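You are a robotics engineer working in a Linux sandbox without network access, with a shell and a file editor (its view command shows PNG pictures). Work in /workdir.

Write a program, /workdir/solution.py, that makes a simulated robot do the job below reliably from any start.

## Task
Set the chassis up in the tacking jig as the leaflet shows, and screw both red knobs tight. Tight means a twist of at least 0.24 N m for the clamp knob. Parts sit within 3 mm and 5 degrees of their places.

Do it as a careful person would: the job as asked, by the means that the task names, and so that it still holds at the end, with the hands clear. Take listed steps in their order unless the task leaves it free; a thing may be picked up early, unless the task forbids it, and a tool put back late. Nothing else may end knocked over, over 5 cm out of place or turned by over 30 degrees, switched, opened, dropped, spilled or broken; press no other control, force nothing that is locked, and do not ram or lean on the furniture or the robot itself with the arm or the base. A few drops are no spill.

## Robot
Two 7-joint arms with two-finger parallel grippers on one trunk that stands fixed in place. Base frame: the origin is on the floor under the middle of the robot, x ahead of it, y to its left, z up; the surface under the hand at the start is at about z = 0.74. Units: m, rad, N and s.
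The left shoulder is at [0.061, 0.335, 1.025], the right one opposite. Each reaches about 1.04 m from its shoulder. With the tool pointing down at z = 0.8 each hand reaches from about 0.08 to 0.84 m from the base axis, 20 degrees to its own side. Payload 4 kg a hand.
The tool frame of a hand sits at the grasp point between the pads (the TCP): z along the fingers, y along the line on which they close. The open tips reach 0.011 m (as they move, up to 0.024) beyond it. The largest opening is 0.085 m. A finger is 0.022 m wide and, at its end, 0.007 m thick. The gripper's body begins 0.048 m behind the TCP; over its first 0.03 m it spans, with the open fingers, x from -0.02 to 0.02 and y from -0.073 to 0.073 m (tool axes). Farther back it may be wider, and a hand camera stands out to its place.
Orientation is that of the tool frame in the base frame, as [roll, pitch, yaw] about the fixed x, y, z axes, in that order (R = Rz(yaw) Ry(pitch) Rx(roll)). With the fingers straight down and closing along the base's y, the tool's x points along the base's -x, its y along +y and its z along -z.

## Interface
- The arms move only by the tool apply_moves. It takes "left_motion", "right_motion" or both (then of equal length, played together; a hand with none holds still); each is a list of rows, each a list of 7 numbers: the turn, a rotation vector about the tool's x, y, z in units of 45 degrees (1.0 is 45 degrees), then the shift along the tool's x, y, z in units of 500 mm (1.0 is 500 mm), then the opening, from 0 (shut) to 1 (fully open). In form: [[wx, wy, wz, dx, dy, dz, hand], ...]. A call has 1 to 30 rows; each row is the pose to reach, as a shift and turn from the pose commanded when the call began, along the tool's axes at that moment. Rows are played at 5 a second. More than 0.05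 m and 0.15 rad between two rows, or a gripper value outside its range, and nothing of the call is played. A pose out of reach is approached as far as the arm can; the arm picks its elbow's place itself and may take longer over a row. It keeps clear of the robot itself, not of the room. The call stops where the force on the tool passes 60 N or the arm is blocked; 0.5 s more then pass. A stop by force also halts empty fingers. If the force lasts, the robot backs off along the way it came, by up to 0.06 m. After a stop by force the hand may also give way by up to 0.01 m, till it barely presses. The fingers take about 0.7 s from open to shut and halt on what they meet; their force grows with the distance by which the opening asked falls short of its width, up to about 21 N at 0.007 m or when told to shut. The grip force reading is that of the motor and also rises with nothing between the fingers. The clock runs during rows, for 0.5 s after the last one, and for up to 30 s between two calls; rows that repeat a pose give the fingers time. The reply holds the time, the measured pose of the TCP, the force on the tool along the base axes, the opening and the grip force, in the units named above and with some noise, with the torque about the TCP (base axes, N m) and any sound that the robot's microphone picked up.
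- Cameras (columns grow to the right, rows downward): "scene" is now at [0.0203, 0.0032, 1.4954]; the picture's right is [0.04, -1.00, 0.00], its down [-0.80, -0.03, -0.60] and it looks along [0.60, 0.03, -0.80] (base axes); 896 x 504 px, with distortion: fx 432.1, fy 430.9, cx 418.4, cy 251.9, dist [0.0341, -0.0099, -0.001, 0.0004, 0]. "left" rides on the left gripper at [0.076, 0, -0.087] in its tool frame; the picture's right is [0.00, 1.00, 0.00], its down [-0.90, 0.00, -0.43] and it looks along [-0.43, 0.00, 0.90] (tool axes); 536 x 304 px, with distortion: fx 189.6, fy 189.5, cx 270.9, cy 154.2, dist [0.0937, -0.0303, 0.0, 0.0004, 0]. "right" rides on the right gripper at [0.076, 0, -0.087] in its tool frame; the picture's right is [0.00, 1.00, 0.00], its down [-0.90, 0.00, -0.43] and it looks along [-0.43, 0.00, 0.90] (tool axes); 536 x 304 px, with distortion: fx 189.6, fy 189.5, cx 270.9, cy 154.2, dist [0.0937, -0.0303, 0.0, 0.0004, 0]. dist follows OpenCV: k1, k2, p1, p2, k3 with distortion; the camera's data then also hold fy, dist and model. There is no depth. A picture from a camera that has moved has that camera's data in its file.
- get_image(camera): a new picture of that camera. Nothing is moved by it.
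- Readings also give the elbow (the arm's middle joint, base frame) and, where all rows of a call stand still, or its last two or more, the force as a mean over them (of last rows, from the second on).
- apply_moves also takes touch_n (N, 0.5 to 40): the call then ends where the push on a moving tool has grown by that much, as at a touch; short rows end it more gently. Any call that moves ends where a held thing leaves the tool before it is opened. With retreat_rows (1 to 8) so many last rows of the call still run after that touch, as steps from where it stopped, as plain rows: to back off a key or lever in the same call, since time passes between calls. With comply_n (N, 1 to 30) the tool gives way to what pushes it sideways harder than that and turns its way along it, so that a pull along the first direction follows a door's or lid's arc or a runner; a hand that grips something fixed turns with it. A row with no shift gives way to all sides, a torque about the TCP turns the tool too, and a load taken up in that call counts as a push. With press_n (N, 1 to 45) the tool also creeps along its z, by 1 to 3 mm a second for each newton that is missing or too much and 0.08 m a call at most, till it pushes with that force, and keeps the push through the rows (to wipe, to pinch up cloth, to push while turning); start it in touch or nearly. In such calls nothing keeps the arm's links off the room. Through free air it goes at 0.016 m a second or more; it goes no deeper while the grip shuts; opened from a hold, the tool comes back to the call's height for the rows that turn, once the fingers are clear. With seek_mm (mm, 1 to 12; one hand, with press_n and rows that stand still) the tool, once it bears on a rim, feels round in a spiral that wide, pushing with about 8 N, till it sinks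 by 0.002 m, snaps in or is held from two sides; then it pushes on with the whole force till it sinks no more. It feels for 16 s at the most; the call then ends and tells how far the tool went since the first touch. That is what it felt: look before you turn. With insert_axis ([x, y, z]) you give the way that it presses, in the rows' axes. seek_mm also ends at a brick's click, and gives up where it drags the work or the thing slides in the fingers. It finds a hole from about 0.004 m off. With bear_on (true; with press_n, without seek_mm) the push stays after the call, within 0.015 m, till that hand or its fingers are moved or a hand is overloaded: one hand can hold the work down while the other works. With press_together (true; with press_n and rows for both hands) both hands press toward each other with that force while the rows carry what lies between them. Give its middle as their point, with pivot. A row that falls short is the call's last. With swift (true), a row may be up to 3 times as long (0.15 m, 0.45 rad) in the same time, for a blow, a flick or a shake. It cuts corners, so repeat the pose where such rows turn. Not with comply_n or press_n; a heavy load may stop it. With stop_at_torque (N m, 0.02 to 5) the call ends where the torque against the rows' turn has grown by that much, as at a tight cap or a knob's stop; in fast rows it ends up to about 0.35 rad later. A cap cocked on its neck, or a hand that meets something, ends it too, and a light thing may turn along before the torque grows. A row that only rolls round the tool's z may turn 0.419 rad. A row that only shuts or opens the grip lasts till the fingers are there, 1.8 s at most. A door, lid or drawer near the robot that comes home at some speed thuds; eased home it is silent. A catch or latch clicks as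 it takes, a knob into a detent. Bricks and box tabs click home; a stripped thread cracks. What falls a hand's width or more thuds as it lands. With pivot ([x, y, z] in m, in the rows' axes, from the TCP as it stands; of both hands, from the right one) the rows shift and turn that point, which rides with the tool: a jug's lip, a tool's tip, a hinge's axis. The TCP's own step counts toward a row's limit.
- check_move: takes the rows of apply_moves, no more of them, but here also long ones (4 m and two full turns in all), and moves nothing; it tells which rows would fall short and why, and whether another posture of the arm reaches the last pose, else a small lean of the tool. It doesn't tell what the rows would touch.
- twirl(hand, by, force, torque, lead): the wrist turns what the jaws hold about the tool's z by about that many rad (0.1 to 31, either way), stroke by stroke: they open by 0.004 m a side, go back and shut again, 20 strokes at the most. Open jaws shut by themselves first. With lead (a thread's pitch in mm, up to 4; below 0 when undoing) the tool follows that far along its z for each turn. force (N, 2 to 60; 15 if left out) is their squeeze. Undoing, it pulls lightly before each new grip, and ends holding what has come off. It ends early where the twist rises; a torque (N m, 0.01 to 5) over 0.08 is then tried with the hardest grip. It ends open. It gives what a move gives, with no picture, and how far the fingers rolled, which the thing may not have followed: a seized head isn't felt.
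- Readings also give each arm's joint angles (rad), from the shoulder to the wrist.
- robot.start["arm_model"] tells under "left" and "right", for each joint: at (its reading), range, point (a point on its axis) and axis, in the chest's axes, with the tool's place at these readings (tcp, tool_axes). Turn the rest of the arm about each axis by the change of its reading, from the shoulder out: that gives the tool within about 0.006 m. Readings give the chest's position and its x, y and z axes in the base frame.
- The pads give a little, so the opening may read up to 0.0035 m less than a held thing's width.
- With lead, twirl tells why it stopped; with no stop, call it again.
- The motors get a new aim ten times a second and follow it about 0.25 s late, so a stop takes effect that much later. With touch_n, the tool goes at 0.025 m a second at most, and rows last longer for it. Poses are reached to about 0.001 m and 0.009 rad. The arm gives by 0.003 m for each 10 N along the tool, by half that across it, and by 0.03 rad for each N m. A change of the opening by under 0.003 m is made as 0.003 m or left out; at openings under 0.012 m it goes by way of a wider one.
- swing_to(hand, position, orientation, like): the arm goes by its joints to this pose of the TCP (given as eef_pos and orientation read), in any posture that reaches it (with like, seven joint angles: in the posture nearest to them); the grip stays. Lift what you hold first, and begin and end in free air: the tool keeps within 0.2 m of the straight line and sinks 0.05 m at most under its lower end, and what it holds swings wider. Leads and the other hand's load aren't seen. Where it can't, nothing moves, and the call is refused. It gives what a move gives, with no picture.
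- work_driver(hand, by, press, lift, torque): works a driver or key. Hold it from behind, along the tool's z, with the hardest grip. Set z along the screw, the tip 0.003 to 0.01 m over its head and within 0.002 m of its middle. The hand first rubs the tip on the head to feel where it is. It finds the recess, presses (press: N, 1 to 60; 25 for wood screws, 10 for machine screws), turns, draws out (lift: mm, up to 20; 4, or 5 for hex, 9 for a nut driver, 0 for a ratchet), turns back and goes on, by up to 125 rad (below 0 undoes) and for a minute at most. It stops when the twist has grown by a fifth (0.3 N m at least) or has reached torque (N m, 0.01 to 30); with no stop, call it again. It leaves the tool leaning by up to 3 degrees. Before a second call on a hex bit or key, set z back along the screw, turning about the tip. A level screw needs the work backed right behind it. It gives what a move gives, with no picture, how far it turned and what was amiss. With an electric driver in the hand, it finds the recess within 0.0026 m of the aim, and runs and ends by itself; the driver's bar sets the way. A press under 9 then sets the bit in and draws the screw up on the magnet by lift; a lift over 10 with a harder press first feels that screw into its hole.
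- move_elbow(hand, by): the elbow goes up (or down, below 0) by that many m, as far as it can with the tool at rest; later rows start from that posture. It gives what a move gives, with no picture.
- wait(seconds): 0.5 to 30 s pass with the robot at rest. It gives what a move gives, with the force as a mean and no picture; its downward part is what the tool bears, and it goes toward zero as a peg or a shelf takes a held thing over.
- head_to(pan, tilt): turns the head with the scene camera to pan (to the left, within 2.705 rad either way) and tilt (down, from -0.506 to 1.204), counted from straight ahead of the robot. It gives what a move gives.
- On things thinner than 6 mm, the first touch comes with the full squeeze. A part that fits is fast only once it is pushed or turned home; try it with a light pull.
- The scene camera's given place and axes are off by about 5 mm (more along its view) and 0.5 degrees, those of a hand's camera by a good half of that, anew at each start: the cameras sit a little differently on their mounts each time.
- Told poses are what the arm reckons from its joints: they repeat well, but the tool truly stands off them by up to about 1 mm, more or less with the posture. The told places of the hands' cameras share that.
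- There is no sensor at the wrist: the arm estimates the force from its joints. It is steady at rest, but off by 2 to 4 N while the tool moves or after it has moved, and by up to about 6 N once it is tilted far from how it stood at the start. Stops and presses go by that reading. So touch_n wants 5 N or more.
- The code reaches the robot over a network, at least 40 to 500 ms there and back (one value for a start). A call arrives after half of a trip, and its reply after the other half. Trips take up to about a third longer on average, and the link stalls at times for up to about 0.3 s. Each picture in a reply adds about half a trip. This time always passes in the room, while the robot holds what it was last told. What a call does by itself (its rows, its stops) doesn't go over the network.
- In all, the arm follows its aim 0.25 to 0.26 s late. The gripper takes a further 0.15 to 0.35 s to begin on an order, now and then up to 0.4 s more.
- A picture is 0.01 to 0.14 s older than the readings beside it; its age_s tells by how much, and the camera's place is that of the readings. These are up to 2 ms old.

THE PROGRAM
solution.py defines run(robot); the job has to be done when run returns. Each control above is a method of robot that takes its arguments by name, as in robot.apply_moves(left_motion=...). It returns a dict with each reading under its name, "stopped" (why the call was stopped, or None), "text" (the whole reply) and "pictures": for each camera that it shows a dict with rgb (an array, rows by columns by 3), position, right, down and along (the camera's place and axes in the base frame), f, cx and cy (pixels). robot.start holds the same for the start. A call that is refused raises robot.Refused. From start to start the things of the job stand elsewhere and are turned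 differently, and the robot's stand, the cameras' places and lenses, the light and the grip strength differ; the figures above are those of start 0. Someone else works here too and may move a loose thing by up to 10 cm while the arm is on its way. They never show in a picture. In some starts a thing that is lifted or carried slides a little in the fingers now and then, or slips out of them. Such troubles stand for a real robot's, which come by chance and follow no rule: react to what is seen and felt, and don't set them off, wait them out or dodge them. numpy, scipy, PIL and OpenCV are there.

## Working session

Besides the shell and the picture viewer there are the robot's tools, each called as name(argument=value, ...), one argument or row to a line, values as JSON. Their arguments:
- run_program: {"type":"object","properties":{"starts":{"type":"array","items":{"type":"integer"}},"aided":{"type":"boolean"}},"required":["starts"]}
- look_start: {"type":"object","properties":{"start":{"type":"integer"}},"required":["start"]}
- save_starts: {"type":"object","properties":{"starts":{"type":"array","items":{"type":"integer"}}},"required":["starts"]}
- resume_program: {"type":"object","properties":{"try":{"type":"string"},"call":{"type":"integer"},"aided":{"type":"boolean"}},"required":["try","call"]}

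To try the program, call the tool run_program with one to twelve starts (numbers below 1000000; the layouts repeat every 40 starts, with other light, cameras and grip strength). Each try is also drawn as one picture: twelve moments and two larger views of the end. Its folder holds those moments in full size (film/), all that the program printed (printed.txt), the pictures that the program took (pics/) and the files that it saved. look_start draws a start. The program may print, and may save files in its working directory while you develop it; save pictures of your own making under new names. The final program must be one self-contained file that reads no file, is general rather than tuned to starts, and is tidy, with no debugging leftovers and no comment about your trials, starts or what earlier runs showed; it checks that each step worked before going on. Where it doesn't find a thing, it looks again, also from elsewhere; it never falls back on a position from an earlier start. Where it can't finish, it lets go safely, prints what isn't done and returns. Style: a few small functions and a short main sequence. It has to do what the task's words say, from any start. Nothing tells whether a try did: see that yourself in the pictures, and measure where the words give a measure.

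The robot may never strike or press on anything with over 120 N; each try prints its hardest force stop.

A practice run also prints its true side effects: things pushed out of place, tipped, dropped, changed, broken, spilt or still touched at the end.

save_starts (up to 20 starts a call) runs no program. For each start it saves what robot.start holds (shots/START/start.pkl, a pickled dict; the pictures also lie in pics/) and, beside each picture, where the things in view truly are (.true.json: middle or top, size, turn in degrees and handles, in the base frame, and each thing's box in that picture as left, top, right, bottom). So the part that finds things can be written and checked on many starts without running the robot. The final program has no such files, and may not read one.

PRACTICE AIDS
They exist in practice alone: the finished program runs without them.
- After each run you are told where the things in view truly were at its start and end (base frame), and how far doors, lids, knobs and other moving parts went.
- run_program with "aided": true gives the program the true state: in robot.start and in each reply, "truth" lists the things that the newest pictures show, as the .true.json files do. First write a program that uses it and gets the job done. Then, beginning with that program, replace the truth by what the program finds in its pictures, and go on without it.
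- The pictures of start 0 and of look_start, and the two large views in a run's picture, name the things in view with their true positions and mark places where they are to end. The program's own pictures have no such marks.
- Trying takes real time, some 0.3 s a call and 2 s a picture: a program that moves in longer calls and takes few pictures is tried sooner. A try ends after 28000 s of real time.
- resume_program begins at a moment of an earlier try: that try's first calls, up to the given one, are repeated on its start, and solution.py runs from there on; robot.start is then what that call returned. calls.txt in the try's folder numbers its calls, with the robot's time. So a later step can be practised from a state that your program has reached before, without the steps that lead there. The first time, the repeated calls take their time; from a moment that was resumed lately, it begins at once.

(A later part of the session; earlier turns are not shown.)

```bash
cd /workdir/dev; cat p0_head.py p1_shapes.py p2_vision.py
```

```text
import collections
import contextlib
import functools

import cv2
import numpy as np
from scipy.spatial import KDTree
from scipy.spatial.transform import Rotation

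X, Y, Z = np.eye(3)
DEG = np.pi / 180
MM = 0.001


class Trouble(Exception):
    """A step did not work out; the caller may look again and repeat it."""


# ---------------------------------------------------------------- poses

def turn(vector):
    return cv2.Rodrigues(np.asarray(vector, float))[0]


def turn_of(R):
    return Rotation.from_matrix(R).as_rotvec()


def pose(at=(0, 0, 0), R=np.eye(3)):
    T = np.eye(4)
    T[:3, :3], T[:3, 3] = R, at
    return T


def flat(x, y, z, yaw=0.0):
    return pose((x, y, z), turn(yaw * Z))


def inverse(T):
    return pose(-T[:3, :3].T @ T[:3, 3], T[:3, :3].T)


def apply(T, points):
    return np.asarray(points) @ T[:3, :3].T + T[:3, 3]


def shifted(T, by):
    return pose(T[:3, 3] + by, T[:3, :3])


def turned(T, vector, about):
    return pose(about, turn(vector)) @ pose(-about) @ T


def halfway(A, B):
    return pose((A + B)[:3, 3] / 2, turn(turn_of(B[:3, :3] @ A[:3, :3].T) / 2) @ A[:3, :3])


def yaw_of(T):
    return np.arctan2(T[1, 0], T[0, 0])


def tilt_of(T):
    return np.arccos(np.clip(T[2, 2], -1, 1))


def unit(v):
    return v / (np.linalg.norm(v, axis=-1, keepdims=True) + 1e-12)


def wrap(angle):
    return (angle + np.pi) % (2 * np.pi) - np.pi


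def tool_axes(heading, lean=(0, 0, 0)):
    """Fingers down with the camera on the side of `heading`, then leaned by a level turn."""
    return turn(lean) @ turn(heading * Z) @ np.diag([1.0, -1.0, -1.0])


def heading_and_lean(R):
    axis = np.cross(-Z, R[:, 2])
    lean = unit(axis) * np.arctan2(np.linalg.norm(axis), -R[2, 2])
    return yaw_of(turn(-lean) @ R), lean


# ---------------------------------------------------------------- shapes, drawn in mm
# An edge is a row: point, tangent, outward direction, contrast (+1 lighter inside, -1 darker, 0 either).

def line(a, b, out, contrast=0, step=5):
    a, b = np.array(a) * MM, np.array(b) * MM
    n = int(max(np.linalg.norm(b - a) / (step * MM), 2))
    along = (np.arange(n)[:, None] + 0.5) / n
    return np.c_[a + (b - a) * along, np.tile([*unit(b - a), *out, contrast], (n, 1))]


def ring(x, y, z, radius, contrast=0, n=20):
    angle = np.arange(n)[:, None] * 2 * np.pi / n
    out = np.cos(angle) * X + np.sin(angle) * Y
    return np.c_[([x, y, z] + radius * out) * MM, np.cross(Z, out), out, np.full(n, contrast)]


def frame(x, y, z, hx, hy, contrast=0, step=5):
    return np.vstack([line((x - hx, y + s * hy, z), (x + hx, y + s * hy, z), s * Y, contrast, step) for s in (-1, 1)] +
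                     [line((x + s * hx, y - hy, z), (x + s * hx, y + hy, z), s * X, contrast, step) for s in (-1, 1)])


def carried(T, edges):
    R = T[:3, :3].T
    return np.c_[apply(T, edges[:, :3]), edges[:, 3:6] @ R, edges[:, 6:9] @ R, edges[:, 9]]


def box(hx, hy, z0, z1, x=0, y=0):
    return (x, y, (z0 + z1) / 2, hx, hy, abs(z1 - z0) / 2, False)


def rod(radius, z0, z1, x=0, y=0):
    return (x, y, (z0 + z1) / 2, radius, radius, (z1 - z0) / 2, True)


class Shape:
    """Boxes and upright rods, with the edges by which a camera knows them."""

    def __init__(self, solids, marks=(), face=(), outlined=False, spacing=4):
        self.solids = [(np.array(s[:3]) * MM, np.array(s[3:6]) * MM, s[6]) for s in solids]
        self.marks, self.face = (np.vstack([np.zeros((0, 10)), *edges]) for edges in (marks, face))
        self.outlined = outlined
        self.skins = [self.skin(*solid, spacing * MM) for solid in self.solids]
        self.cloud = np.vstack(self.skins)
        self.height = self.cloud[:, 2].max()
        self.middle = Z * self.height / 2
        self.radius = np.linalg.norm(self.cloud[:, :2], axis=1).max()

    @staticmethod
    def skin(middle, half, is_rod, spacing):
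        axes = [np.linspace(-1, 1, int(np.ceil(2 * h / spacing)) + 1) for h in half]
        grid = np.stack(np.meshgrid(*axes), -1).reshape(-1, 3)
        grid = grid[abs(grid).max(1) == 1]
        if is_rod:
            grid[:, :2] = unit(grid[:, :2]) * abs(grid[:, :2]).max(1, keepdims=True)
        return middle + grid * half

    def blocks(self, points, eye, margin=-0.15 * MM):
        """Which of the sight lines from the points to the eye pass through the shape."""
        way = eye - points
        way[abs(way) < 1e-9] = 1e-9
        hit = np.zeros(len(points), bool)
        for middle, half, is_rod in self.solids:
            p, half = points - middle, half + margin
            t = np.sort([(-half - p) / way, (half - p) / way], axis=0)
            enter, leave = np.maximum(t[0].max(1), 0), np.minimum(t[1].min(1), 1)
            if is_rod:
                a, b = (way[:, :2] ** 2).sum(1), (way[:, :2] * p[:, :2]).sum(1)
                root = np.sqrt(np.maximum(b * b - a * ((p[:, :2] ** 2).sum(1) - half[0] ** 2), 0))
                enter, leave = np.maximum(enter, (-b - root) / a), np.minimum(leave, (root - b) / a)
            hit |= enter < leave
        return hit

    def outline(self, eye):
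        """The edges along which the shape stands against its background."""
        edges = []
        for middle, half, is_rod in self.solids:
            (x, y, z), (hx, hy, hz) = middle / MM, half / MM
            if is_rod:
                edges += [ring(x, y, z + s * hz, hx, n=int(8 + 1.6 * hx)) for s in (-1, 1)]
                to_eye = (eye - middle) * (1, 1, 0)
                angle = np.arccos(min(half[0] / np.linalg.norm(to_eye), 1))
                for out in (turn(s * angle * Z) @ unit(to_eye) for s in (-1, 1)):
                    edges.append(line((x, y, z - hz) + hx * out, (x, y, z + hz) + hx * out, out, step=2))
            else:
                edges += [frame(x, y, z + s * hz, hx, hy, step=3) for s in (-1, 1)]
                edges += [line((x + s * hx, y + t * hy, z - hz), (x + s * hx, y + t * hy, z + hz), X, step=3)
                          for s in (-1, 1) for t in (-1, 1)]
        edges = np.vstack(edges)
        across = unit(np.cross(edges[:, 3:6], edges[:, :3] - eye))
        behind = edges[:, :3] + 0.1 * unit(edges[:, :3] - eye)
        left, right = (self.blocks(behind + s * 0.8 * MM * across, eye, 0) for s in (1, -1))
        edges[:, 6:9] = np.where(left[:, None], -across, across)
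        return edges[left != right]

    def edges(self, eye):
        edges, sight = self.marks, unit(eye - self.middle)
        if self.outlined:
            grazing = self.solids[0][2] and abs(sight[2]) < 0.35
            edges = self.outline(eye) if grazing else np.vstack([self.outline(eye), edges])
        elif abs(sight[1]) > 0.45:
            edges = np.vstack([edges, carried(pose(np.sign(sight[1]) * MM * Y, turn(90 * DEG * X)), self.face)])
        return edges[~self.blocks(edges[:, :3], eye)]


def tip_length(gap):
    """How far the finger tips reach beyond the TCP at this opening."""
    return np.sqrt(0.057 ** 2 - (gap / 2 - 0.0055) ** 2) - 0.0323


@functools.cache
def gripper(gap_mm):
    """The pads and the rest of a hand, in the tool frame."""
    tip, inner = tip_length(gap_mm * MM) / MM, gap_mm / 2
    pads, rest = [], [box(20, 42, -100, -48), rod(40, -330, -100), box(10, 18, -118, -82, x=-45),
                      box(18, 15, -116, -83, x=82), box(25, 46, -165, -140, x=58)]
    for s in (-1, 1):
        pads += [box(11, 3.5, tip - 38, tip, y=s * (inner + 3.5)), box(8, 3, tip - 38, tip - 7, y=s * (inner + 9.5))]
        rest.append(box(14, 9, tip - 44, tip - 38, y=s * (inner + 10)))
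        for k in range(5):
            near, far = max(inner + 1 - k * inner / 4, 1), min(inner + 39 + 10 * k, 64 + 0.14 * gap_mm)
            rest.append(box(14 + min(4 * k, 6), (far - near) / 2, tip - 56 - 12 * k, tip - 44 - 12 * k, y=s * (far + near) / 2))
    return Shape(pads, spacing=5), Shape(rest, spacing=7.5)


def plate(tabs, body, notch, cut_outs, holes=()):
    """A sheet that stands on its long edge; the cut-outs in its face are chains of corners on its right half."""
    top = [line((s * notch, y, 38), (s * tabs, y, 38), y * Y, step=4) for s in (-1, 1) for y in (-1, 1)]
    ends = [line((x, -0.6, 38), (x, 0.6, 38), np.sign(x) * X) for x in (-tabs, tabs)]
    face = [ring(x, 20, 0, 7, n=12) for x in holes]
    for chain in [[(tabs, 38), (tabs, 19), (body, 19), (body, 0)], *cut_outs]:
        for (x0, z0), (x1, z1) in zip(chain, chain[1:]):
            face += [line((s * x0, z0, 0), (s * x1, z1, 0), unit(np.array([s * (z0 - z1), x1 - x0, 0])), step=3.5) for s in (-1, 1)]
    return Shape([box(tabs, 1, 19, 38), box(body, 1, 0, 19)], top + ends, face)


def channel_marks():
    marks = [ring(s * 48, s * 24, 2, 4.5) for s in (-1, 1)]
    marks += [line((s * 80, -46, 2), (s * 80, 46, 2), s * X) for s in (-1, 1)]
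    for y, out in ((-50, -Y), (-48, Y), (48, -Y), (50, Y)):
        marks += [line((x - 20, y, 40), (x + 20, y, 40), out) for x in (-48, 0, 48)]
    slots = [line((x + s * 1.25, y, 22), (x + s * 1.25, y, 36), -s * X, step=2.5)
             for x in (-72, -24, 24, 72) for y in (-50, -48, 48, 50) for s in (-1, 1)]
    return marks + slots


ROUND, PLATES = ('pin', 'boss', 'post', 'washer', 'knob'), ('wall', 'divider', 'spine')
SHAPES = {
    'jig': Shape([box(155, 75, -20, -4), box(63, 75, -4, 0)] + [box(37, 75, -4, 0, x=s * 118) for s in (-1, 1)] +
                 [box(82, 9.5, -4, 0, y=s * 65.5) for s in (-1, 1)] + [rod(4, 0, 80, x=s * 104) for s in (-1, 1)] +
                 [rod(7.5, 0, 5, s * 141, t * 61) for s in (-1, 1) for t in (-1, 1)],
                 [frame(0, 0, 0, 154.7, 74.7, step=8)] +
                 [ring(s * x, s * y, 0, 5.5, -1, 16) for s in (-1, 1) for x, y in ((134, 0), (48, 24))], spacing=5),
    'rack': Shape([box(84, 92, 0, 18)], [frame(0, 0, 18, 84, 92, 1, 8)]),
    'block': Shape([box(105, 55, 0, 18)] + [box(5, 20, 18, 26, x, -25) for x in (26, 78)],
                   [frame(0, 0, 18, 105, 55, 1, 8)] + [ring(x, 28, 18, 5.5, -1, 12) for x in (-78, -26, 26, 78)]),
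    'leaflet': Shape([box(212, 96, 0, 6, y=95)] + [box(212, 6, 20 * k, 20 * k + 24, y=6 + 11.5 * k) for k in range(13)],
                     [line((-210, 0, 4), (210, 0, 4), -Y, step=12)] +
                     [line((s * 210, 0, 4), (s * 210, 190, 4), s * X) for s in (-1, 1)], spacing=500),
    'bin': Shape([box(68, 102, 0, 90)], [line((s * 63, -40, 85), (s * 63, 95, 85), s * X) for s in (-1, 1)] +
                 [line((-63, 95, 85), (63, 95, 85), Y, step=3)], spacing=500),
    'channel': Shape([box(80, 50, 0, 2)] + [box(80, 1, 0, 40, y=y) for y in (-49, 49)], channel_marks()),
    'wall': plate(54, 47.5, 3, [[(47, 0), (0, 0)], [(1.3, 19), (1.3, 38)]] +
                  [[(x + 1.5 * s, 20 - 9 * s), (x + 1.5 * s, 20 + 9 * s)] for x in (14, 22, 30, 38) for s in (-1, 1)]),
    'divider': plate(54, 47.5, 3, [[(47, 0), (36, 0), (36, 9), (32, 13), (16, 13), (12, 9), (12, 0), (0, 0)], [(1.3, 19), (1.3, 38)]]),
    'spine': plate(78, 70.5, 0, [[(70, 0), (25.3, 0), (25.3, 19)], [(22.7, 19), (22.7, 0), (0, 0)]], holes=(-48, 0, 48)),
    'bar': Shape([box(55, 8, 0, 12)], [frame(0, 0, z, 55, 8, step=3) for z in (0, 12)], outlined=True),
    'strap': Shape([box(41, 12.5, 0, 10)], [frame(0, 0, z, 41, 12.5, step=4) for z in (0, 10)] +
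                   [ring(x, 0, z, 5, -1) for x in (-1, 29) for z in (0, 10)], outlined=True),
    'pin': Shape([rod(5, 0, 12), rod(8, 12, 20), rod(4, 20, 40), rod(2.6, 40, 44)], [ring(0, 0, 20, 8)], outlined=True),
    'boss': Shape([rod(8, 0, 16)], [ring(0, 0, z, r, c) for z in (0, 16) for r, c in ((8, 0), (4.4, -1))], outlined=True),
    'post': Shape([rod(5, 0, 12), rod(9, 12, 60), rod(3.7, 60, 68)], outlined=True),
    'washer': Shape([rod(11.5, 0, 4)], [ring(0, 0, 4, 11.3), ring(0, 0, 4, 4.7)], outlined=True),
    'knob': Shape([rod(8.5, 0, 8), rod(16, 8, 20)], [ring(0, 0, 20, 16), ring(0, 0, 20, 4, -1)], outlined=True),
}

# ---------------------------------------------------------------- pictures

def sample(image, uv):
    uv = uv.astype(np.float32)
    flat_uv = uv.reshape(-1, uv.shape[-2], 2)
    values = cv2.remap(image, flat_uv, None, cv2.INTER_LINEAR, borderMode=cv2.BORDER_CONSTANT)
    return values.reshape(uv.shape[:-1] + image.shape[2:])


def ramp(value, low, high):
    return np.clip((value - low) / (high - low), 0, 1).astype(np.float32)


class View:
    """One picture with its camera. `mount` is the camera's shift and turn from its told place."""

    def __init__(self, picture, mount=np.zeros(6), tool=None, gap=0.085):
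        u, _, vt = np.linalg.svd(np.array([picture['right'], picture['down'], picture['along']]).T)
        self.told, self.mount, self.tool, self.gap = pose(picture['position'], u @ vt), mount, tool, gap
        self.focal = np.array([picture['f'], picture.get('fy', picture['f'])])
        self.centre = np.array([picture['cx'], picture['cy']])
        self.dist = np.array(picture.get('dist', np.zeros(5)), float)
        self.rgb = picture['rgb'].astype(np.float32)
        self.size = np.array(self.rgb.shape[1::-1])

    @property
    def camera(self):
        return self.told @ pose(self.mount[:3], turn(self.mount[3:]))

    @property
    def eye(self):
        return self.camera[:3, 3]

    def project(self, points):
        q = apply(inverse(self.camera), points)
        x, y = np.moveaxis(q[..., :2] / np.maximum(q[..., 2:], 1e-3), -1, 0)
        r = np.minimum(x * x + y * y, 3.0)
        k1, k2, p1, p2, k3 = self.dist
        gain = 1 + r * (k1 + r * (k2 + r * k3))
        uv = [x * gain + 2 * p1 * x * y + p2 * (r + 2 * x * x), y * gain + p1 * (r + 2 * y * y) + 2 * p2 * x * y]
        return np.stack(uv, -1) * self.focal + self.centre

    def rays(self, uv):
        lens = np.c_[np.diag([*self.focal, 0])[:, :2], [*self.centre, 1]]
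        xy = cv2.undistortPoints(np.reshape(uv, (-1, 1, 2)).astype(float), lens, self.dist).reshape(-1, 2)
        return np.c_[xy, np.ones(len(xy))] @ self.camera[:3, :3].T

    def on_level(self, uv, z):
        rays = self.rays(uv)
        return self.eye + rays * ((z - self.eye[2]) / np.minimum(rays[:, 2:], -1e-3))

    def behind_hand(self, points, margin):
        if self.tool is None:
            return np.zeros(len(points), bool)
        pads, rest = gripper(round(self.gap / MM))
        points, eye = apply(inverse(self.tool), points), apply(inverse(self.tool), self.eye)
        eye = eye + 0.03 * unit(points - eye)
        return pads.blocks(points, eye, margin) | rest.blocks(points, eye, margin)

    def clear(self):
        """1 where the picture is not covered by the camera's own hand, else 0."""
        uv = np.stack(np.meshgrid(*(np.arange(1.5, n, 4) for n in self.size)), -1)
        covered = self.behind_hand(self.eye + self.rays(uv), 2 * MM).reshape(uv.shape[:2])
        return cv2.erode(cv2.resize(1 - covered.astype(np.float32), self.size), np.ones((5, 5))).round()

    def shows(self, points):
        return sample(self.clear, self.project(np.reshape(points, (-1, 3)))) > 0.99

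    def logs(self):
        """Log colours, counted from the grey of the bench."""
        logs = np.log(self.rgb + 8)
        pixels = logs[::4, ::4][self.clear[::4, ::4] > 0]
        pixels = pixels[np.ptp(pixels, axis=1) <= max(np.percentile(np.ptp(pixels, axis=1), 20), 0.2)]
        return logs - np.median(pixels[pixels.mean(1) <= np.percentile(pixels.mean(1), 70)], axis=0)

    def directions(self):
        """Edge directions as doubled angles, of length 1 where the edge is distinct."""
        gy, gx = np.gradient(cv2.GaussianBlur(np.log(self.rgb + 25), (0, 0), 0.5), axis=(0, 1))
        doubled = np.dstack([(gx * gx - gy * gy).mean(2), 2 * (gx * gy).mean(2)])
        return doubled / ((gx * gx + gy * gy).mean(2, keepdims=True) + 0.035 ** 2)

    def colours(self):
        """How much each pixel looks like each material, from 0 to 1."""
        light, warm, yellow = self.logs.mean(2), self.logs[..., 0] - self.logs[..., 1], self.logs[..., 1] - self.logs[..., 2]
        around = cv2.medianBlur(np.clip(128 + 60 * light, 0, 255).astype(np.uint8), 5) / np.float32(60)
        speckle = cv2.GaussianBlur(abs(light + 128 / 60 - around), (0, 0), 2)
        grey = ramp(-abs(warm + yellow), -0.4, -0.2) * ramp(light, -1.0, -0.6)
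        return {'blue': ramp(-warm - yellow, 0.25, 0.5),
                'red': ramp(warm - 1.5 * abs(yellow), 0.12, 0.3),
                'copper': ramp(warm - 0.35 * yellow, 0.06, 0.2) * ramp(yellow, 0.15, 0.27),
                'brass': ramp(yellow - warm, 0.28, 0.42),
                'black': ramp(-light, 0.5, 0.9) * ramp(-abs(warm + yellow), -0.7, -0.4),
                'steel': ramp(speckle, 0.01, 0.05) * grey, 'grey': grey}


# ---------------------------------------------------------------- fitting edges

def find_edges(view, edges, reach):
    """Looks across each edge for the nearest strong step; gives normals, the steps' offsets and weights."""
    uv = view.project(edges[:, :3])
    along = unit(view.project(edges[:, :3] + 1e-4 * edges[:, 3:6]) - uv)
    normal = along[:, ::-1] * (1, -1)
    outward = view.project(edges[:, :3] + 1e-4 * edges[:, 6:9]) - uv
    normal[(outward * normal).sum(1) < 0] *= -1
    s = np.arange(-reach - 1, reach + 1.01, 0.5)
    spots = uv[:, None] + s[:, None] * normal[:, None]
    profile = sum(sample(view.rgb, spots + k * along[:, None]) for k in (-0.8, 0, 0.8)) / 3
    drop = profile[:, :-2] - profile[:, 2:]
    step = np.where(edges[:, 9:] == 0, np.sqrt((drop ** 2).mean(2)), drop.mean(2) * edges[:, 9:])
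    before, here, after = step[:, :-2], step[:, 1:-1], step[:, 2:]
    merit = np.sqrt(np.maximum(here, 0)) * (here >= before) * (here > after) * np.exp(-0.5 * (s[2:-2] / reach) ** 2)
    best = np.arange(len(uv)), merit.argmax(1)
    bend = np.minimum(before[best] - 2 * here[best] + after[best], -1e-6)
    offset = s[2:-2][best[1]] + np.clip(0.25 * (before[best] - after[best]) / bend, -0.5, 0.5)
    weight = np.clip((here[best] - 2.5) / 8, 0, 1) * (merit[best] > 0)
    return normal, (uv * normal).sum(1) + offset, weight


def fit(views, edges_of, points_of, start, spread, reaches):
    """Bends parameters until modelled edges lie on the pictures' edges.

    edges_of(x, view) gives the visible edges, points_of(x, view, points) carries them to the base frame.
    Returns the parameters and the share of edges that were found in their place.
    """
    x, share = np.array(start, float), 0.0
    for reach in reaches:
        rows = []
        for view in views:
            edges = edges_of(x, view)
            if len(edges) < 4:
                continue
            normal, target, weight = find_edges(view, carried(points_of(x, view), edges), reach)
            miss = [(view.project(apply(points_of(x + dx, view), edges[:, :3])) * normal).sum(1) - target
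                    for dx in (*np.diag(spread) * 1e-3, 0)]
            swell = 0.4 * (edges[:, 9] >= 0)  # blur makes an outline look a little too wide or too narrow
            rows.append(np.c_[(np.array(miss[:-1]) - miss[-1]).T * 1e3, swell, miss[-1], weight])
        if not rows:
            return x, 0.0
        rows = np.vstack(rows)
        J, miss, weight, step = rows[:, :-2], rows[:, -2], rows[:, -1], np.zeros(len(x) + 1)
        for scale in np.geomspace(0.6 * reach, max(0.15 * reach, 0.45), 6):
            w = weight / (1 + ((miss + J @ step) / scale) ** 2) ** 2 / 0.5 ** 2
            step = -np.linalg.solve(J.T @ (J * w[:, None]) + np.eye(len(step)), J.T @ (w * miss) + [*(x - start) / spread, 0])
        x = x + step[:-1] * spread
        share = np.mean((weight > 0.1) & (abs(miss + J @ step) < 0.8))
    return x, share


def visible_edges(kind, T, view, others=()):
    """The edges of a thing at T, in its own frame, that neither the hand nor other things hide."""
    edges = SHAPES[kind].edges(apply(inverse(T), view.eye))
    points = apply(T, edges[:, :3])
    uv = view.project(points)
    seen = ((uv > 6) & (uv < view.size - 6)).all(1) & ~view.behind_hand(points, 1.5 * MM)
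    for other in others:
        back = inverse(other.T)
        seen &= ~SHAPES[other.kind].blocks(apply(back, points), apply(back, view.eye))
    return edges[seen]


def fit_pose(kind, T, views, spread, reaches=(5, 3, 2, 2), others=(), axes=np.eye(3)):
    """Refines T by a shift and a turn in `axes`; spread gives their likely sizes in mm and degrees."""
    middle = apply(T, SHAPES[kind].middle)

    def placed(x, view=None):
        return shifted(turned(T, axes @ x[3:], middle), axes @ x[:3])

    spread = np.maximum(spread, 1e-3) * np.repeat([MM, DEG], 3)
    x, share = fit(views, lambda x, view: visible_edges(kind, placed(x), view, others), placed, np.zeros(6), spread, reaches)
    return placed(x), share


# ---------------------------------------------------------------- searching the bench

CELL = 3 * MM
BENCH = np.stack(np.meshgrid(np.arange(0.2, 1.2, CELL), np.arange(-0.75, 0.7, CELL), indexing='ij'), -1)


def level(z):
    return np.dstack([BENCH, np.full(BENCH.shape[:2], z)])


def edge_map(views, z):
    """Edge directions on the level z (as doubled angles), averaged over the views."""
    total, count = 0, 0.3
    for view in views:
        uv = view.project(level(z))
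        gray = cv2.GaussianBlur(np.log(sample(view.rgb, uv).mean(2) + 15), (0, 0), 0.7)
        valid = cv2.erode(sample(view.clear, uv), np.ones((5, 5))) > 0.99
        weight = valid * np.minimum(view.focal[0] * CELL / np.linalg.norm(level(z) - view.eye, axis=2) / 1.5, 1) ** 2
        gx, gy = np.gradient(gray)
        total = total + weight * (gx + 1j * gy) ** 2 / (gx * gx + gy * gy + 0.025 ** 2)
        count = count + weight
    return cv2.GaussianBlur(np.dstack([total.real / count, total.imag / count]).astype(np.float32), (0, 0), 0.8)


def search_bench(edges, views, z, yaws, allowed=1):
    """The best allowed place on the bench for level edges whose frame lies at height z, with its score."""
    edges = edges[abs(edges[:, 5]) < 0.5]
    heights = edges[:, 2].round(4)
    maps = {h: edge_map(views, z + h) for h in np.unique(heights)}
    half = int(np.linalg.norm(edges[:, :2], axis=1).max() / CELL) + 2
    best = (-1, None)
    for yaw in yaws:
        turned, score = carried(flat(0, 0, 0, yaw * DEG), edges), 0
        for h, directions in maps.items():
            chosen = turned[heights == h]
            doubled = (chosen[:, 6] + 1j * chosen[:, 7]) ** 2
            kernel = np.zeros((2 * half + 1, 2 * half + 1, 2), np.float32)
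            np.add.at(kernel, tuple((chosen[:, :2] / CELL + half).round().astype(int).T), np.c_[doubled.real, doubled.imag])
            score = score + sum(cv2.filter2D(directions[..., k], -1, kernel[..., k], borderType=cv2.BORDER_CONSTANT) for k in (0, 1))
        score = score * allowed / len(edges)
        cell = np.unravel_index(score.argmax(), score.shape)
        best = max(best, (score[cell], flat(*BENCH[cell], z, yaw * DEG)), key=lambda found: found[0])
    return best
```

```bash
cd /workdir/dev; cat p3_arm.py p4_find.py
```

```text
# ---------------------------------------------------------------- arms

UPPER_ARM, FOREARM, WRIST_TO_TCP, REACH = 0.4208, 0.3143, 0.3095, 0.728
WIDE, CAMERA_PLACE = 0.085, (0.0764, 0, -0.0866)
EASY_POSTURE = [-1.05, 0.57, -0.63, 1.52, 0.35, 1.17, 0.35]


class Arm:
    """One arm: where it is, what it can reach, and its plain moves."""

    def __init__(self, robot, side):
        self.robot, self.side, self.sign = robot, side, 1 if side == 'left' else -1
        self.shoulder = np.add(robot.start['chest position'], robot.start['arm_model'][side]['point'][1])
        self.home, self.parked = pose((0.44, self.sign * 0.62, 0.95), tool_axes(0)), False
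        self.mount, self.bias = np.zeros(6), np.zeros(3)
        self.load, self.hold = None, None
        self.read(robot.start)
        self.aim, self.opening = self.T.copy(), min(self.gap, WIDE)
        self.tool_from_camera = inverse(pose(CAMERA_PLACE, self.T[:3, :3].T @ View(robot.start['pictures'][side]).told[:3, :3]))

    def read(self, reply):
        def get(name):
            return np.array(reply[f'{self.side}_{name}'], float)
        self.T = pose(get('eef_pos') + self.bias, Rotation.from_euler('xyz', get('orientation')).as_matrix())
        self.gap, self.joints = float(get('finger_gap')), get('joint angles')
        self.force, self.reply = get('ft_force'), reply  #DBG

    def wrist(self, T):
        return T[..., :3, 3] - WRIST_TO_TCP * T[..., :3, 2] - self.shoulder

    def elbow(self, T):
        wrist = self.wrist(T)
        reach = np.linalg.norm(wrist, axis=-1, keepdims=True)
        along = np.minimum((reach ** 2 + UPPER_ARM ** 2 - FOREARM ** 2) / (2 * reach), UPPER_ARM)
        return along * wrist / reach + np.sqrt(UPPER_ARM ** 2 - along ** 2) * unit(Z - wrist * wrist[..., 2:] / reach ** 2)

    def posture(self, T):
        """Shoulder-to-wrist distance, wrist bend and hand roll at tool poses, with the elbow up."""
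        wrist = self.wrist(T)
        x, y, z = np.einsum('...i,...ij->j...', unit(wrist - self.elbow(T)), T[..., :3, :3])
        return np.linalg.norm(wrist, axis=-1), np.arccos(np.clip(z, -1, 1)), np.arctan2(y, x)

    def elbow_lead(self, T):
        """How far the elbow is out from over the shoulder, where the arm may turn into its mirrored posture."""
        return (self.elbow(T) * unit(self.wrist(T) * (1, 1, 0))).sum(-1)

    def reaches(self, T, slack=0.0):
        reach, bend, roll = self.posture(T)
        return ((0.27 < reach) & (reach < REACH + 1e-4) & (18 * DEG - slack < bend) & (bend < 112 * DEG + slack / 2) &
                (abs(roll) < 142 * DEG + 2 * slack))

    def drawn_in(self, T):
        """T, moved level toward the shoulder if it lies beyond reach."""
        wrist = self.wrist(T)
        excess = np.linalg.norm(wrist[:2]) - np.sqrt(REACH ** 2 - wrist[2] ** 2)
        return shifted(T, -max(excess, 0) * unit(wrist * (1, 1, 0)))

    def between(self, A, B, step=0.04):
        """Rows from A to B that turn the hand the way round that its last joint allows."""
        (h0, l0), (h1, l1) = heading_and_lean(A[:3, :3]), heading_and_lean(B[:3, :3])
        rolled = -self.sign * self.joints[6] if A is self.aim else 0
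        roll = rolled + wrap(self.posture(A)[2] - rolled)
        free = self.posture(B)[2] - roll
        spin = free + wrap(h1 - h0 - free)
        n = int(max(np.linalg.norm(B[:3, 3] - A[:3, 3]) / step, np.hypot(spin, np.linalg.norm(l1 - l0)) / 0.125)) + 1
        return [self.drawn_in(pose(A[:3, 3] + (B[:3, 3] - A[:3, 3]) * t, tool_axes(h0 + spin * t, l0 + (l1 - l0) * t)))
                for t in np.arange(1, n + 1) / n]

    def call(self, control, aim=None, **arguments):
        """Calls a control that is to end at the aim, if it has one; tells why the robot stopped it, if it did."""
        try:
            reply = getattr(self.robot, control)(**arguments)
        except self.robot.Refused as refusal:
            raise Trouble(f'the robot refused a move: {refusal}') from None
        self.read(reply)
        arrived = aim is not None and not reply['stopped'] and abs(self.T - aim)[:3, 3].max() < 4 * MM
        self.aim = aim.copy() if arrived else self.T
        return reply['stopped']

    def play(self, path, **options):
        """Plays tool poses as rows; tells why the robot stopped them, if it did."""
        for poses in np.array_split(path, -(-len(path) // 24)):
            steps = inverse(self.aim) @ poses
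            rows = np.c_[turn_of(steps[:, :3, :3]) / (45 * DEG), steps[:, :3, 3] / 0.5, np.full(len(steps), self.opening / WIDE)]
            aim = None if 'press_n' in options else poses[-1]
            stopped = self.call('apply_moves', aim, **{f'{self.side}_motion': rows.tolist()}, **options)
            if self.load and self.gap < MM:
                part, self.load = self.load, None
                part.T = self.T @ self.hold
                raise Trouble(f'the {part.kind} slipped out of the fingers')
            if stopped:
                return stopped

    def move(self, T, step=0.04, **options):
        return self.play(self.between(self.aim, T, step), **options)

    def grip(self, opening):
        self.opening = min(opening, WIDE)
        self.play([self.aim])

    def swing_home(self):
        self.call('swing_to', hand=self.side, position=self.home[:3, 3].tolist(), orientation=[np.pi, 0, 0],
                  like=EASY_POSTURE)

    def look(self):
        """A view from the hand; the readings are from then on counted as the camera's told place has them."""
        view = View(self.robot.get_image(camera=self.side)['pictures'][self.side], self.mount, gap=self.gap)
        view.tool = view.told @ self.tool_from_camera
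        change = 0.7 * (view.tool - self.T)[:3, 3]
        self.bias, self.aim, self.T = self.bias + change, shifted(self.aim, change), view.tool
        return view


# ---------------------------------------------------------------- finding the things

def calibrate(views, jig):
    """Fits the mount that these views of one camera share, together with the jig's pose."""
    mount = views[0].mount

    def placed(x, view):
        mount[:] = x[4:]
        return shifted(jig, x[:3]) @ flat(0, 0, 0, x[3])

    x, share = fit(views, lambda x, view: visible_edges('jig', placed(x, view), view), placed, np.zeros(10),
                   np.array([8 * MM, 8 * MM, 0.3 * MM, 2 * DEG] + [3 * MM] * 3 + [0.4 * DEG] * 3), (9, 7, 5, 3, 2, 2, 2))
    return placed(x, None), share


MATERIAL = {'bar': 'copper', 'strap': 'blue', 'knob': 'red', 'boss': 'brass', 'post': 'black', 'pin': 'steel', 'washer': 'steel'}
# The tilts about its x axis at which a thing can rest on a level floor, in degrees.
RESTS = {'bar': (0, 90), 'strap': (0, 90), 'knob': (0, 47, 90, 180), 'boss': (0, 90), 'post': (0, 90), 'pin': (0, 90, 102),
         'washer': (0,), 'channel': (0,), **dict.fromkeys(PLATES, (90,))}
LEAST_LIKENESS = {'bar': 0.58, 'strap': 0.58, 'knob': 0.55, 'boss': 0.42, 'post': 0.33, 'pin': 0.4, 'washer': 0.4, 'channel': 0.5,
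                  **dict.fromkeys(PLATES, 0.55)}
TABLE = 0.74


class Thing:
    """A thing on the bench; it is askew if it does not simply rest on a level floor or stand in its slot."""

    def __init__(self, kind, T, askew=False):
        self.kind, self.T, self.askew, self.placed = kind, T, askew, False

    @property
    def middle(self):
        return apply(self.T, SHAPES[self.kind].middle)

    @property
    def cloud(self):
        return apply(self.T, SHAPES[self.kind].cloud)

    @property
    def on_side(self):
        return self.kind in ('bar', 'strap') + PLATES and bool(abs(self.T[2, 1]) > 0.7)


def cells(points, size):
    return (points[..., :2] - BENCH[0, 0]) / size


def height_map(things):
    """The height of the topmost thing over each square millimetre of the bench."""
    heights = np.full(np.multiply(BENCH.shape[:2], round(CELL / MM)), TABLE, np.float32)
    skins = [apply(thing.T, skin) for thing in things for skin in SHAPES[thing.kind].skins]
    for skin in sorted(skins, key=lambda points: points[:, 2].max()):
        hull = cv2.convexHull((cells(skin, MM)[:, ::-1] * 16).round().astype(np.int32))
        cv2.fillConvexPoly(heights, hull, float(skin[:, 2].max()), shift=4)
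    return heights


def widened(heights, margin):
    return cv2.dilate(heights, cv2.getStructuringElement(cv2.MORPH_ELLIPSE, (2 * round(margin / MM) + 1,) * 2))


def height_at(heights, points):
    index = np.clip(cells(points, MM).round().astype(int), 0, np.subtract(heights.shape, 1))
    return heights[index[..., 0], index[..., 1]]


def colour_maps(views, z, screens=()):
    """How much the level z looks like each material, averaged over the views that the screens leave free."""
    total, count, points = dict.fromkeys(views[0].colours, 0), 0.2, level(z)
    for view in views:
        uv = view.project(points)
        weight = sample(view.clear, uv) * np.minimum(0.36 / np.linalg.norm(points - view.eye, axis=2), 1) ** 3
        for screen in screens:
            corners = apply(screen.T, SHAPES[screen.kind].cloud) - view.eye
            shadow = view.eye + corners * np.clip((z - view.eye[2]) / np.minimum(corners[:, 2:], -1e-3), 1, 10)
            cv2.fillConvexPoly(weight, cv2.convexHull(cells(shadow, CELL)[:, ::-1].round().astype(np.int32)), 0)
        total = {name: total[name] + weight * sample(view.colours[name], uv) for name in total}
        count = count + weight
    return {name: total[name] / count for name in total}


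def likely_spots(kind, maps, allowed, count):
    """The allowed places where the material of this kind is densest, or stands out most from what is around."""
    blur = max(0.3 * SHAPES[kind].radius, 4 * MM) / CELL
    near_by, around = (np.array([cv2.GaussianBlur(colours[MATERIAL[kind]], (0, 0), b) for colours in maps]) for b in (blur, 4 * blur))
    spots = []
    for density in (near_by.max(0), (near_by - 0.8 * around).max(0)):
        peaks = allowed & (density == cv2.dilate(density, np.ones((9, 9)))) & (density > 0.04)
        spots += [spot for spot in BENCH[peaks][np.argsort(-density[peaks])[:count]]
                  if all(np.linalg.norm(spot - other) > 0.007 for other in spots)]
    return spots


def headings(kind, tilt, step):
    """The yaws in which a thing looks different when it is tilted by that much about its x axis."""
    if kind in ROUND and abs(np.sin(tilt)) < 0.1:
        return [0]
    either_way = kind in ('bar', 'boss', 'channel') and abs(np.sin(2 * tilt)) < 0.1
    return np.arange(0, 180 if either_way else 360, step) * DEG


def resting(kind, R, spot, floor=TABLE):
    """The pose with the axes R in which a thing rests on a level floor with its middle over the spot."""
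    shape = SHAPES[kind]
    return pose(np.append(spot, floor - (shape.cloud @ R[2]).min()) - R @ shape.middle * (1, 1, 0), R)


def likeness(kind, T, views, others, shifts=np.zeros((1, 3))):
    """How well edges and colour in the views agree with a thing at T plus each of the shifts."""
    total, count = np.zeros(len(shifts)), 10.0
    for view in views:
        edges = carried(T, visible_edges(kind, T, view, others))
        if len(edges) < 4:
            continue
        uv = view.project(edges[:, :3])
        along = unit(view.project(edges[:, :3] + 1e-4 * edges[:, 3:6]) - uv) @ (1, 1j)
        moved = (view.project(edges[:, :3].mean(0) + shifts) - view.project(edges[:, :3].mean(0)))[:, None]
        sharp = -(sample(view.directions, uv + moved) @ (1, 1j) * along.conj() ** 2).real
        inside = view.project(edges[:, :3] + 2.5 * MM * edges[:, 6:9] * np.where(edges[:, 9:] < 0, 1, -1))
        total += (0.7 * sharp + 0.3 * sample(view.colours[MATERIAL.get(kind, 'grey')], inside + moved)).sum(1)
        count += len(edges)
    return total / count


def best_views(views, point, count):
    return sorted((view for view in views if view.shows(point)[0]), key=lambda view: np.linalg.norm(view.eye - point))[:count]


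def near(things, point, distance):
    return [thing for thing in things if np.linalg.norm((thing.middle - point)[:2]) < distance + SHAPES[thing.kind].radius]


def apart(kind, A, B):
    """The farthest that any point of a thing moves between two poses."""
    return np.linalg.norm(apply(A, SHAPES[kind].cloud) - apply(B, SHAPES[kind].cloud), axis=1).max()


def propped(kind, T, heights):
    """Whether a thing at T touches the ground, and the ground is uneven enough to keep it tilted."""
    cloud = apply(T, SHAPES[kind].cloud)
    ground = height_at(heights, cloud + np.array([(0, 0, 0), X, -X, Y, -Y])[:, None] * 3 * MM)
    return (cloud[:, 2] - ground[0]).min() < 2.5 * MM < np.ptp(ground)


def settle(kind, T, views, others, heights):
    """Fits a thing as resting level, or as clearly tilted where that agrees better with the views; gives pose and share."""
    T, share = fit_pose(kind, T, views, (3, 3, 0.3, 0, 0, 8), (3, 2, 2), others)
    tilted, better = fit_pose(kind, T, views, (3, 3, 3, 10, 10, 8), (4, 3, 2, 2), others)
    distinct = better > share + 0.1 and len(views) > 1 and apart(kind, T, tilted) > 2.5 * MM
    return (tilted, better - 0.1) if distinct and propped(kind, tilted, heights) else (T, share)


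def doubt(part, misses):
    """What speaks against a find: few parts are overturned, and a hand may have missed one that seemed to lie just so."""
    tried = sum(miss.kind == part.kind and np.linalg.norm(miss.middle - part.middle) < 0.01 and
                abs(tilt_of(miss.T) - tilt_of(part.T)) < 25 * DEG for miss in misses)
    return 0.03 * (part.T[2, 2] < 0.8) + 0.12 * tried


def lattice(hx, hy, step):
    return np.stack(np.meshgrid(np.arange(-hx, hx + 1e-6, step), np.arange(-hy, hy + 1e-6, step), 0), -1).reshape(-1, 3)


def recognise(kind, spot, views, things, heights, misses):
    """The best pose for a thing of this kind close to the spot, with its likeness."""
    grid = lattice(0.5 * SHAPES[kind].radius + 8 * MM, 12 * MM, 1.5 * MM)
    floors = np.unique(height_at(heights, np.append(spot, 0) + grid).round(3))[:3]
    point = np.append(spot, floors[0] + 8 * MM)
    views, others = best_views(views, point, 5), near(things, point, 0.05)
    fits = []
    for tilt in np.array(RESTS[kind]) * DEG:
        found = []
        for yaw in headings(kind, tilt, 15 if kind in ROUND else 6):
            T = resting(kind, turn(yaw * Z) @ turn(tilt * X), spot, floors[0])
            shifts = np.array([apply(flat(0, 0, floor - floors[0], yaw), grid) for floor in floors])
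            scores = likeness(kind, T, views, [], np.vstack(shifts)).reshape(len(floors), -1)
            found += [(score.max(), shifted(T, shift[score.argmax()])) for score, shift in zip(scores, shifts)]
        for _, T in sorted(found, key=lambda f: -f[0])[:2]:
            T, share = settle(kind, T, views, others, heights)
            score = likeness(kind, T, views, others)[0]
            fits.append((score + 0.25 * share - doubt(Thing(kind, T), misses), score, T))
    return max(fits, key=lambda f: f[0])[1:]


def leaning_poses(kind, spots, heights):
    """For each heading and each spot, the pose in which a thing with its middle there comes to lie lowest."""
    shape, tips = SHAPES[kind], np.array([0, 7, -7, 14, -14, 22, -22, 32, -32, 44, -44]) * DEG
    points = (shape.cloud - shape.middle)[::len(shape.cloud) // 250 + 1]
    for tilt in np.array(RESTS[kind]) * DEG:
        for yaw in headings(kind, tilt, 15 if kind in ROUND else 6):
            axes = np.array([turn(yaw * Z) @ turn(pitch * Y) @ turn((tilt + roll) * X) for pitch in tips for roll in tips])
            z = np.array([(height_at(heights, spots[:, None] + points @ R.T) - points @ R[2]).max(1) for R in axes])
            for spot, R, lowest in zip(spots, axes[z.argmin(0)], z.min(0)):
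                yield pose((*spot[:2], lowest), R) @ pose(-shape.middle)


def refit(kind, T, views, others):
    """Fits a thing that may lie any way; gives its likeness and its pose."""
    T = fit_pose(kind, T, views, (3, 3, 3, 5, 5, 4), (5, 4, 3, 2, 2), others)[0]
    return likeness(kind, T, views, others)[0], T


def recognise_askew(kind, point, views, things):
    """Like recognise, but farther around the point, and for a thing that may lean on others."""
    heights, others, shifts = height_map(things), near(things, point, 0.14), lattice(6 * MM, 6 * MM, 1.5 * MM)
    found = []
    for T in leaning_poses(kind, point + lattice(0.06, 0.06, 0.012), heights):
        scores = likeness(kind, T, views, [], shifts)
        found.append((scores.max(), shifted(T, shifts[scores.argmax()])))
    return max((refit(kind, T, views, others) for _, T in sorted(found, key=lambda f: -f[0])[:30]), key=lambda f: f[0])
```

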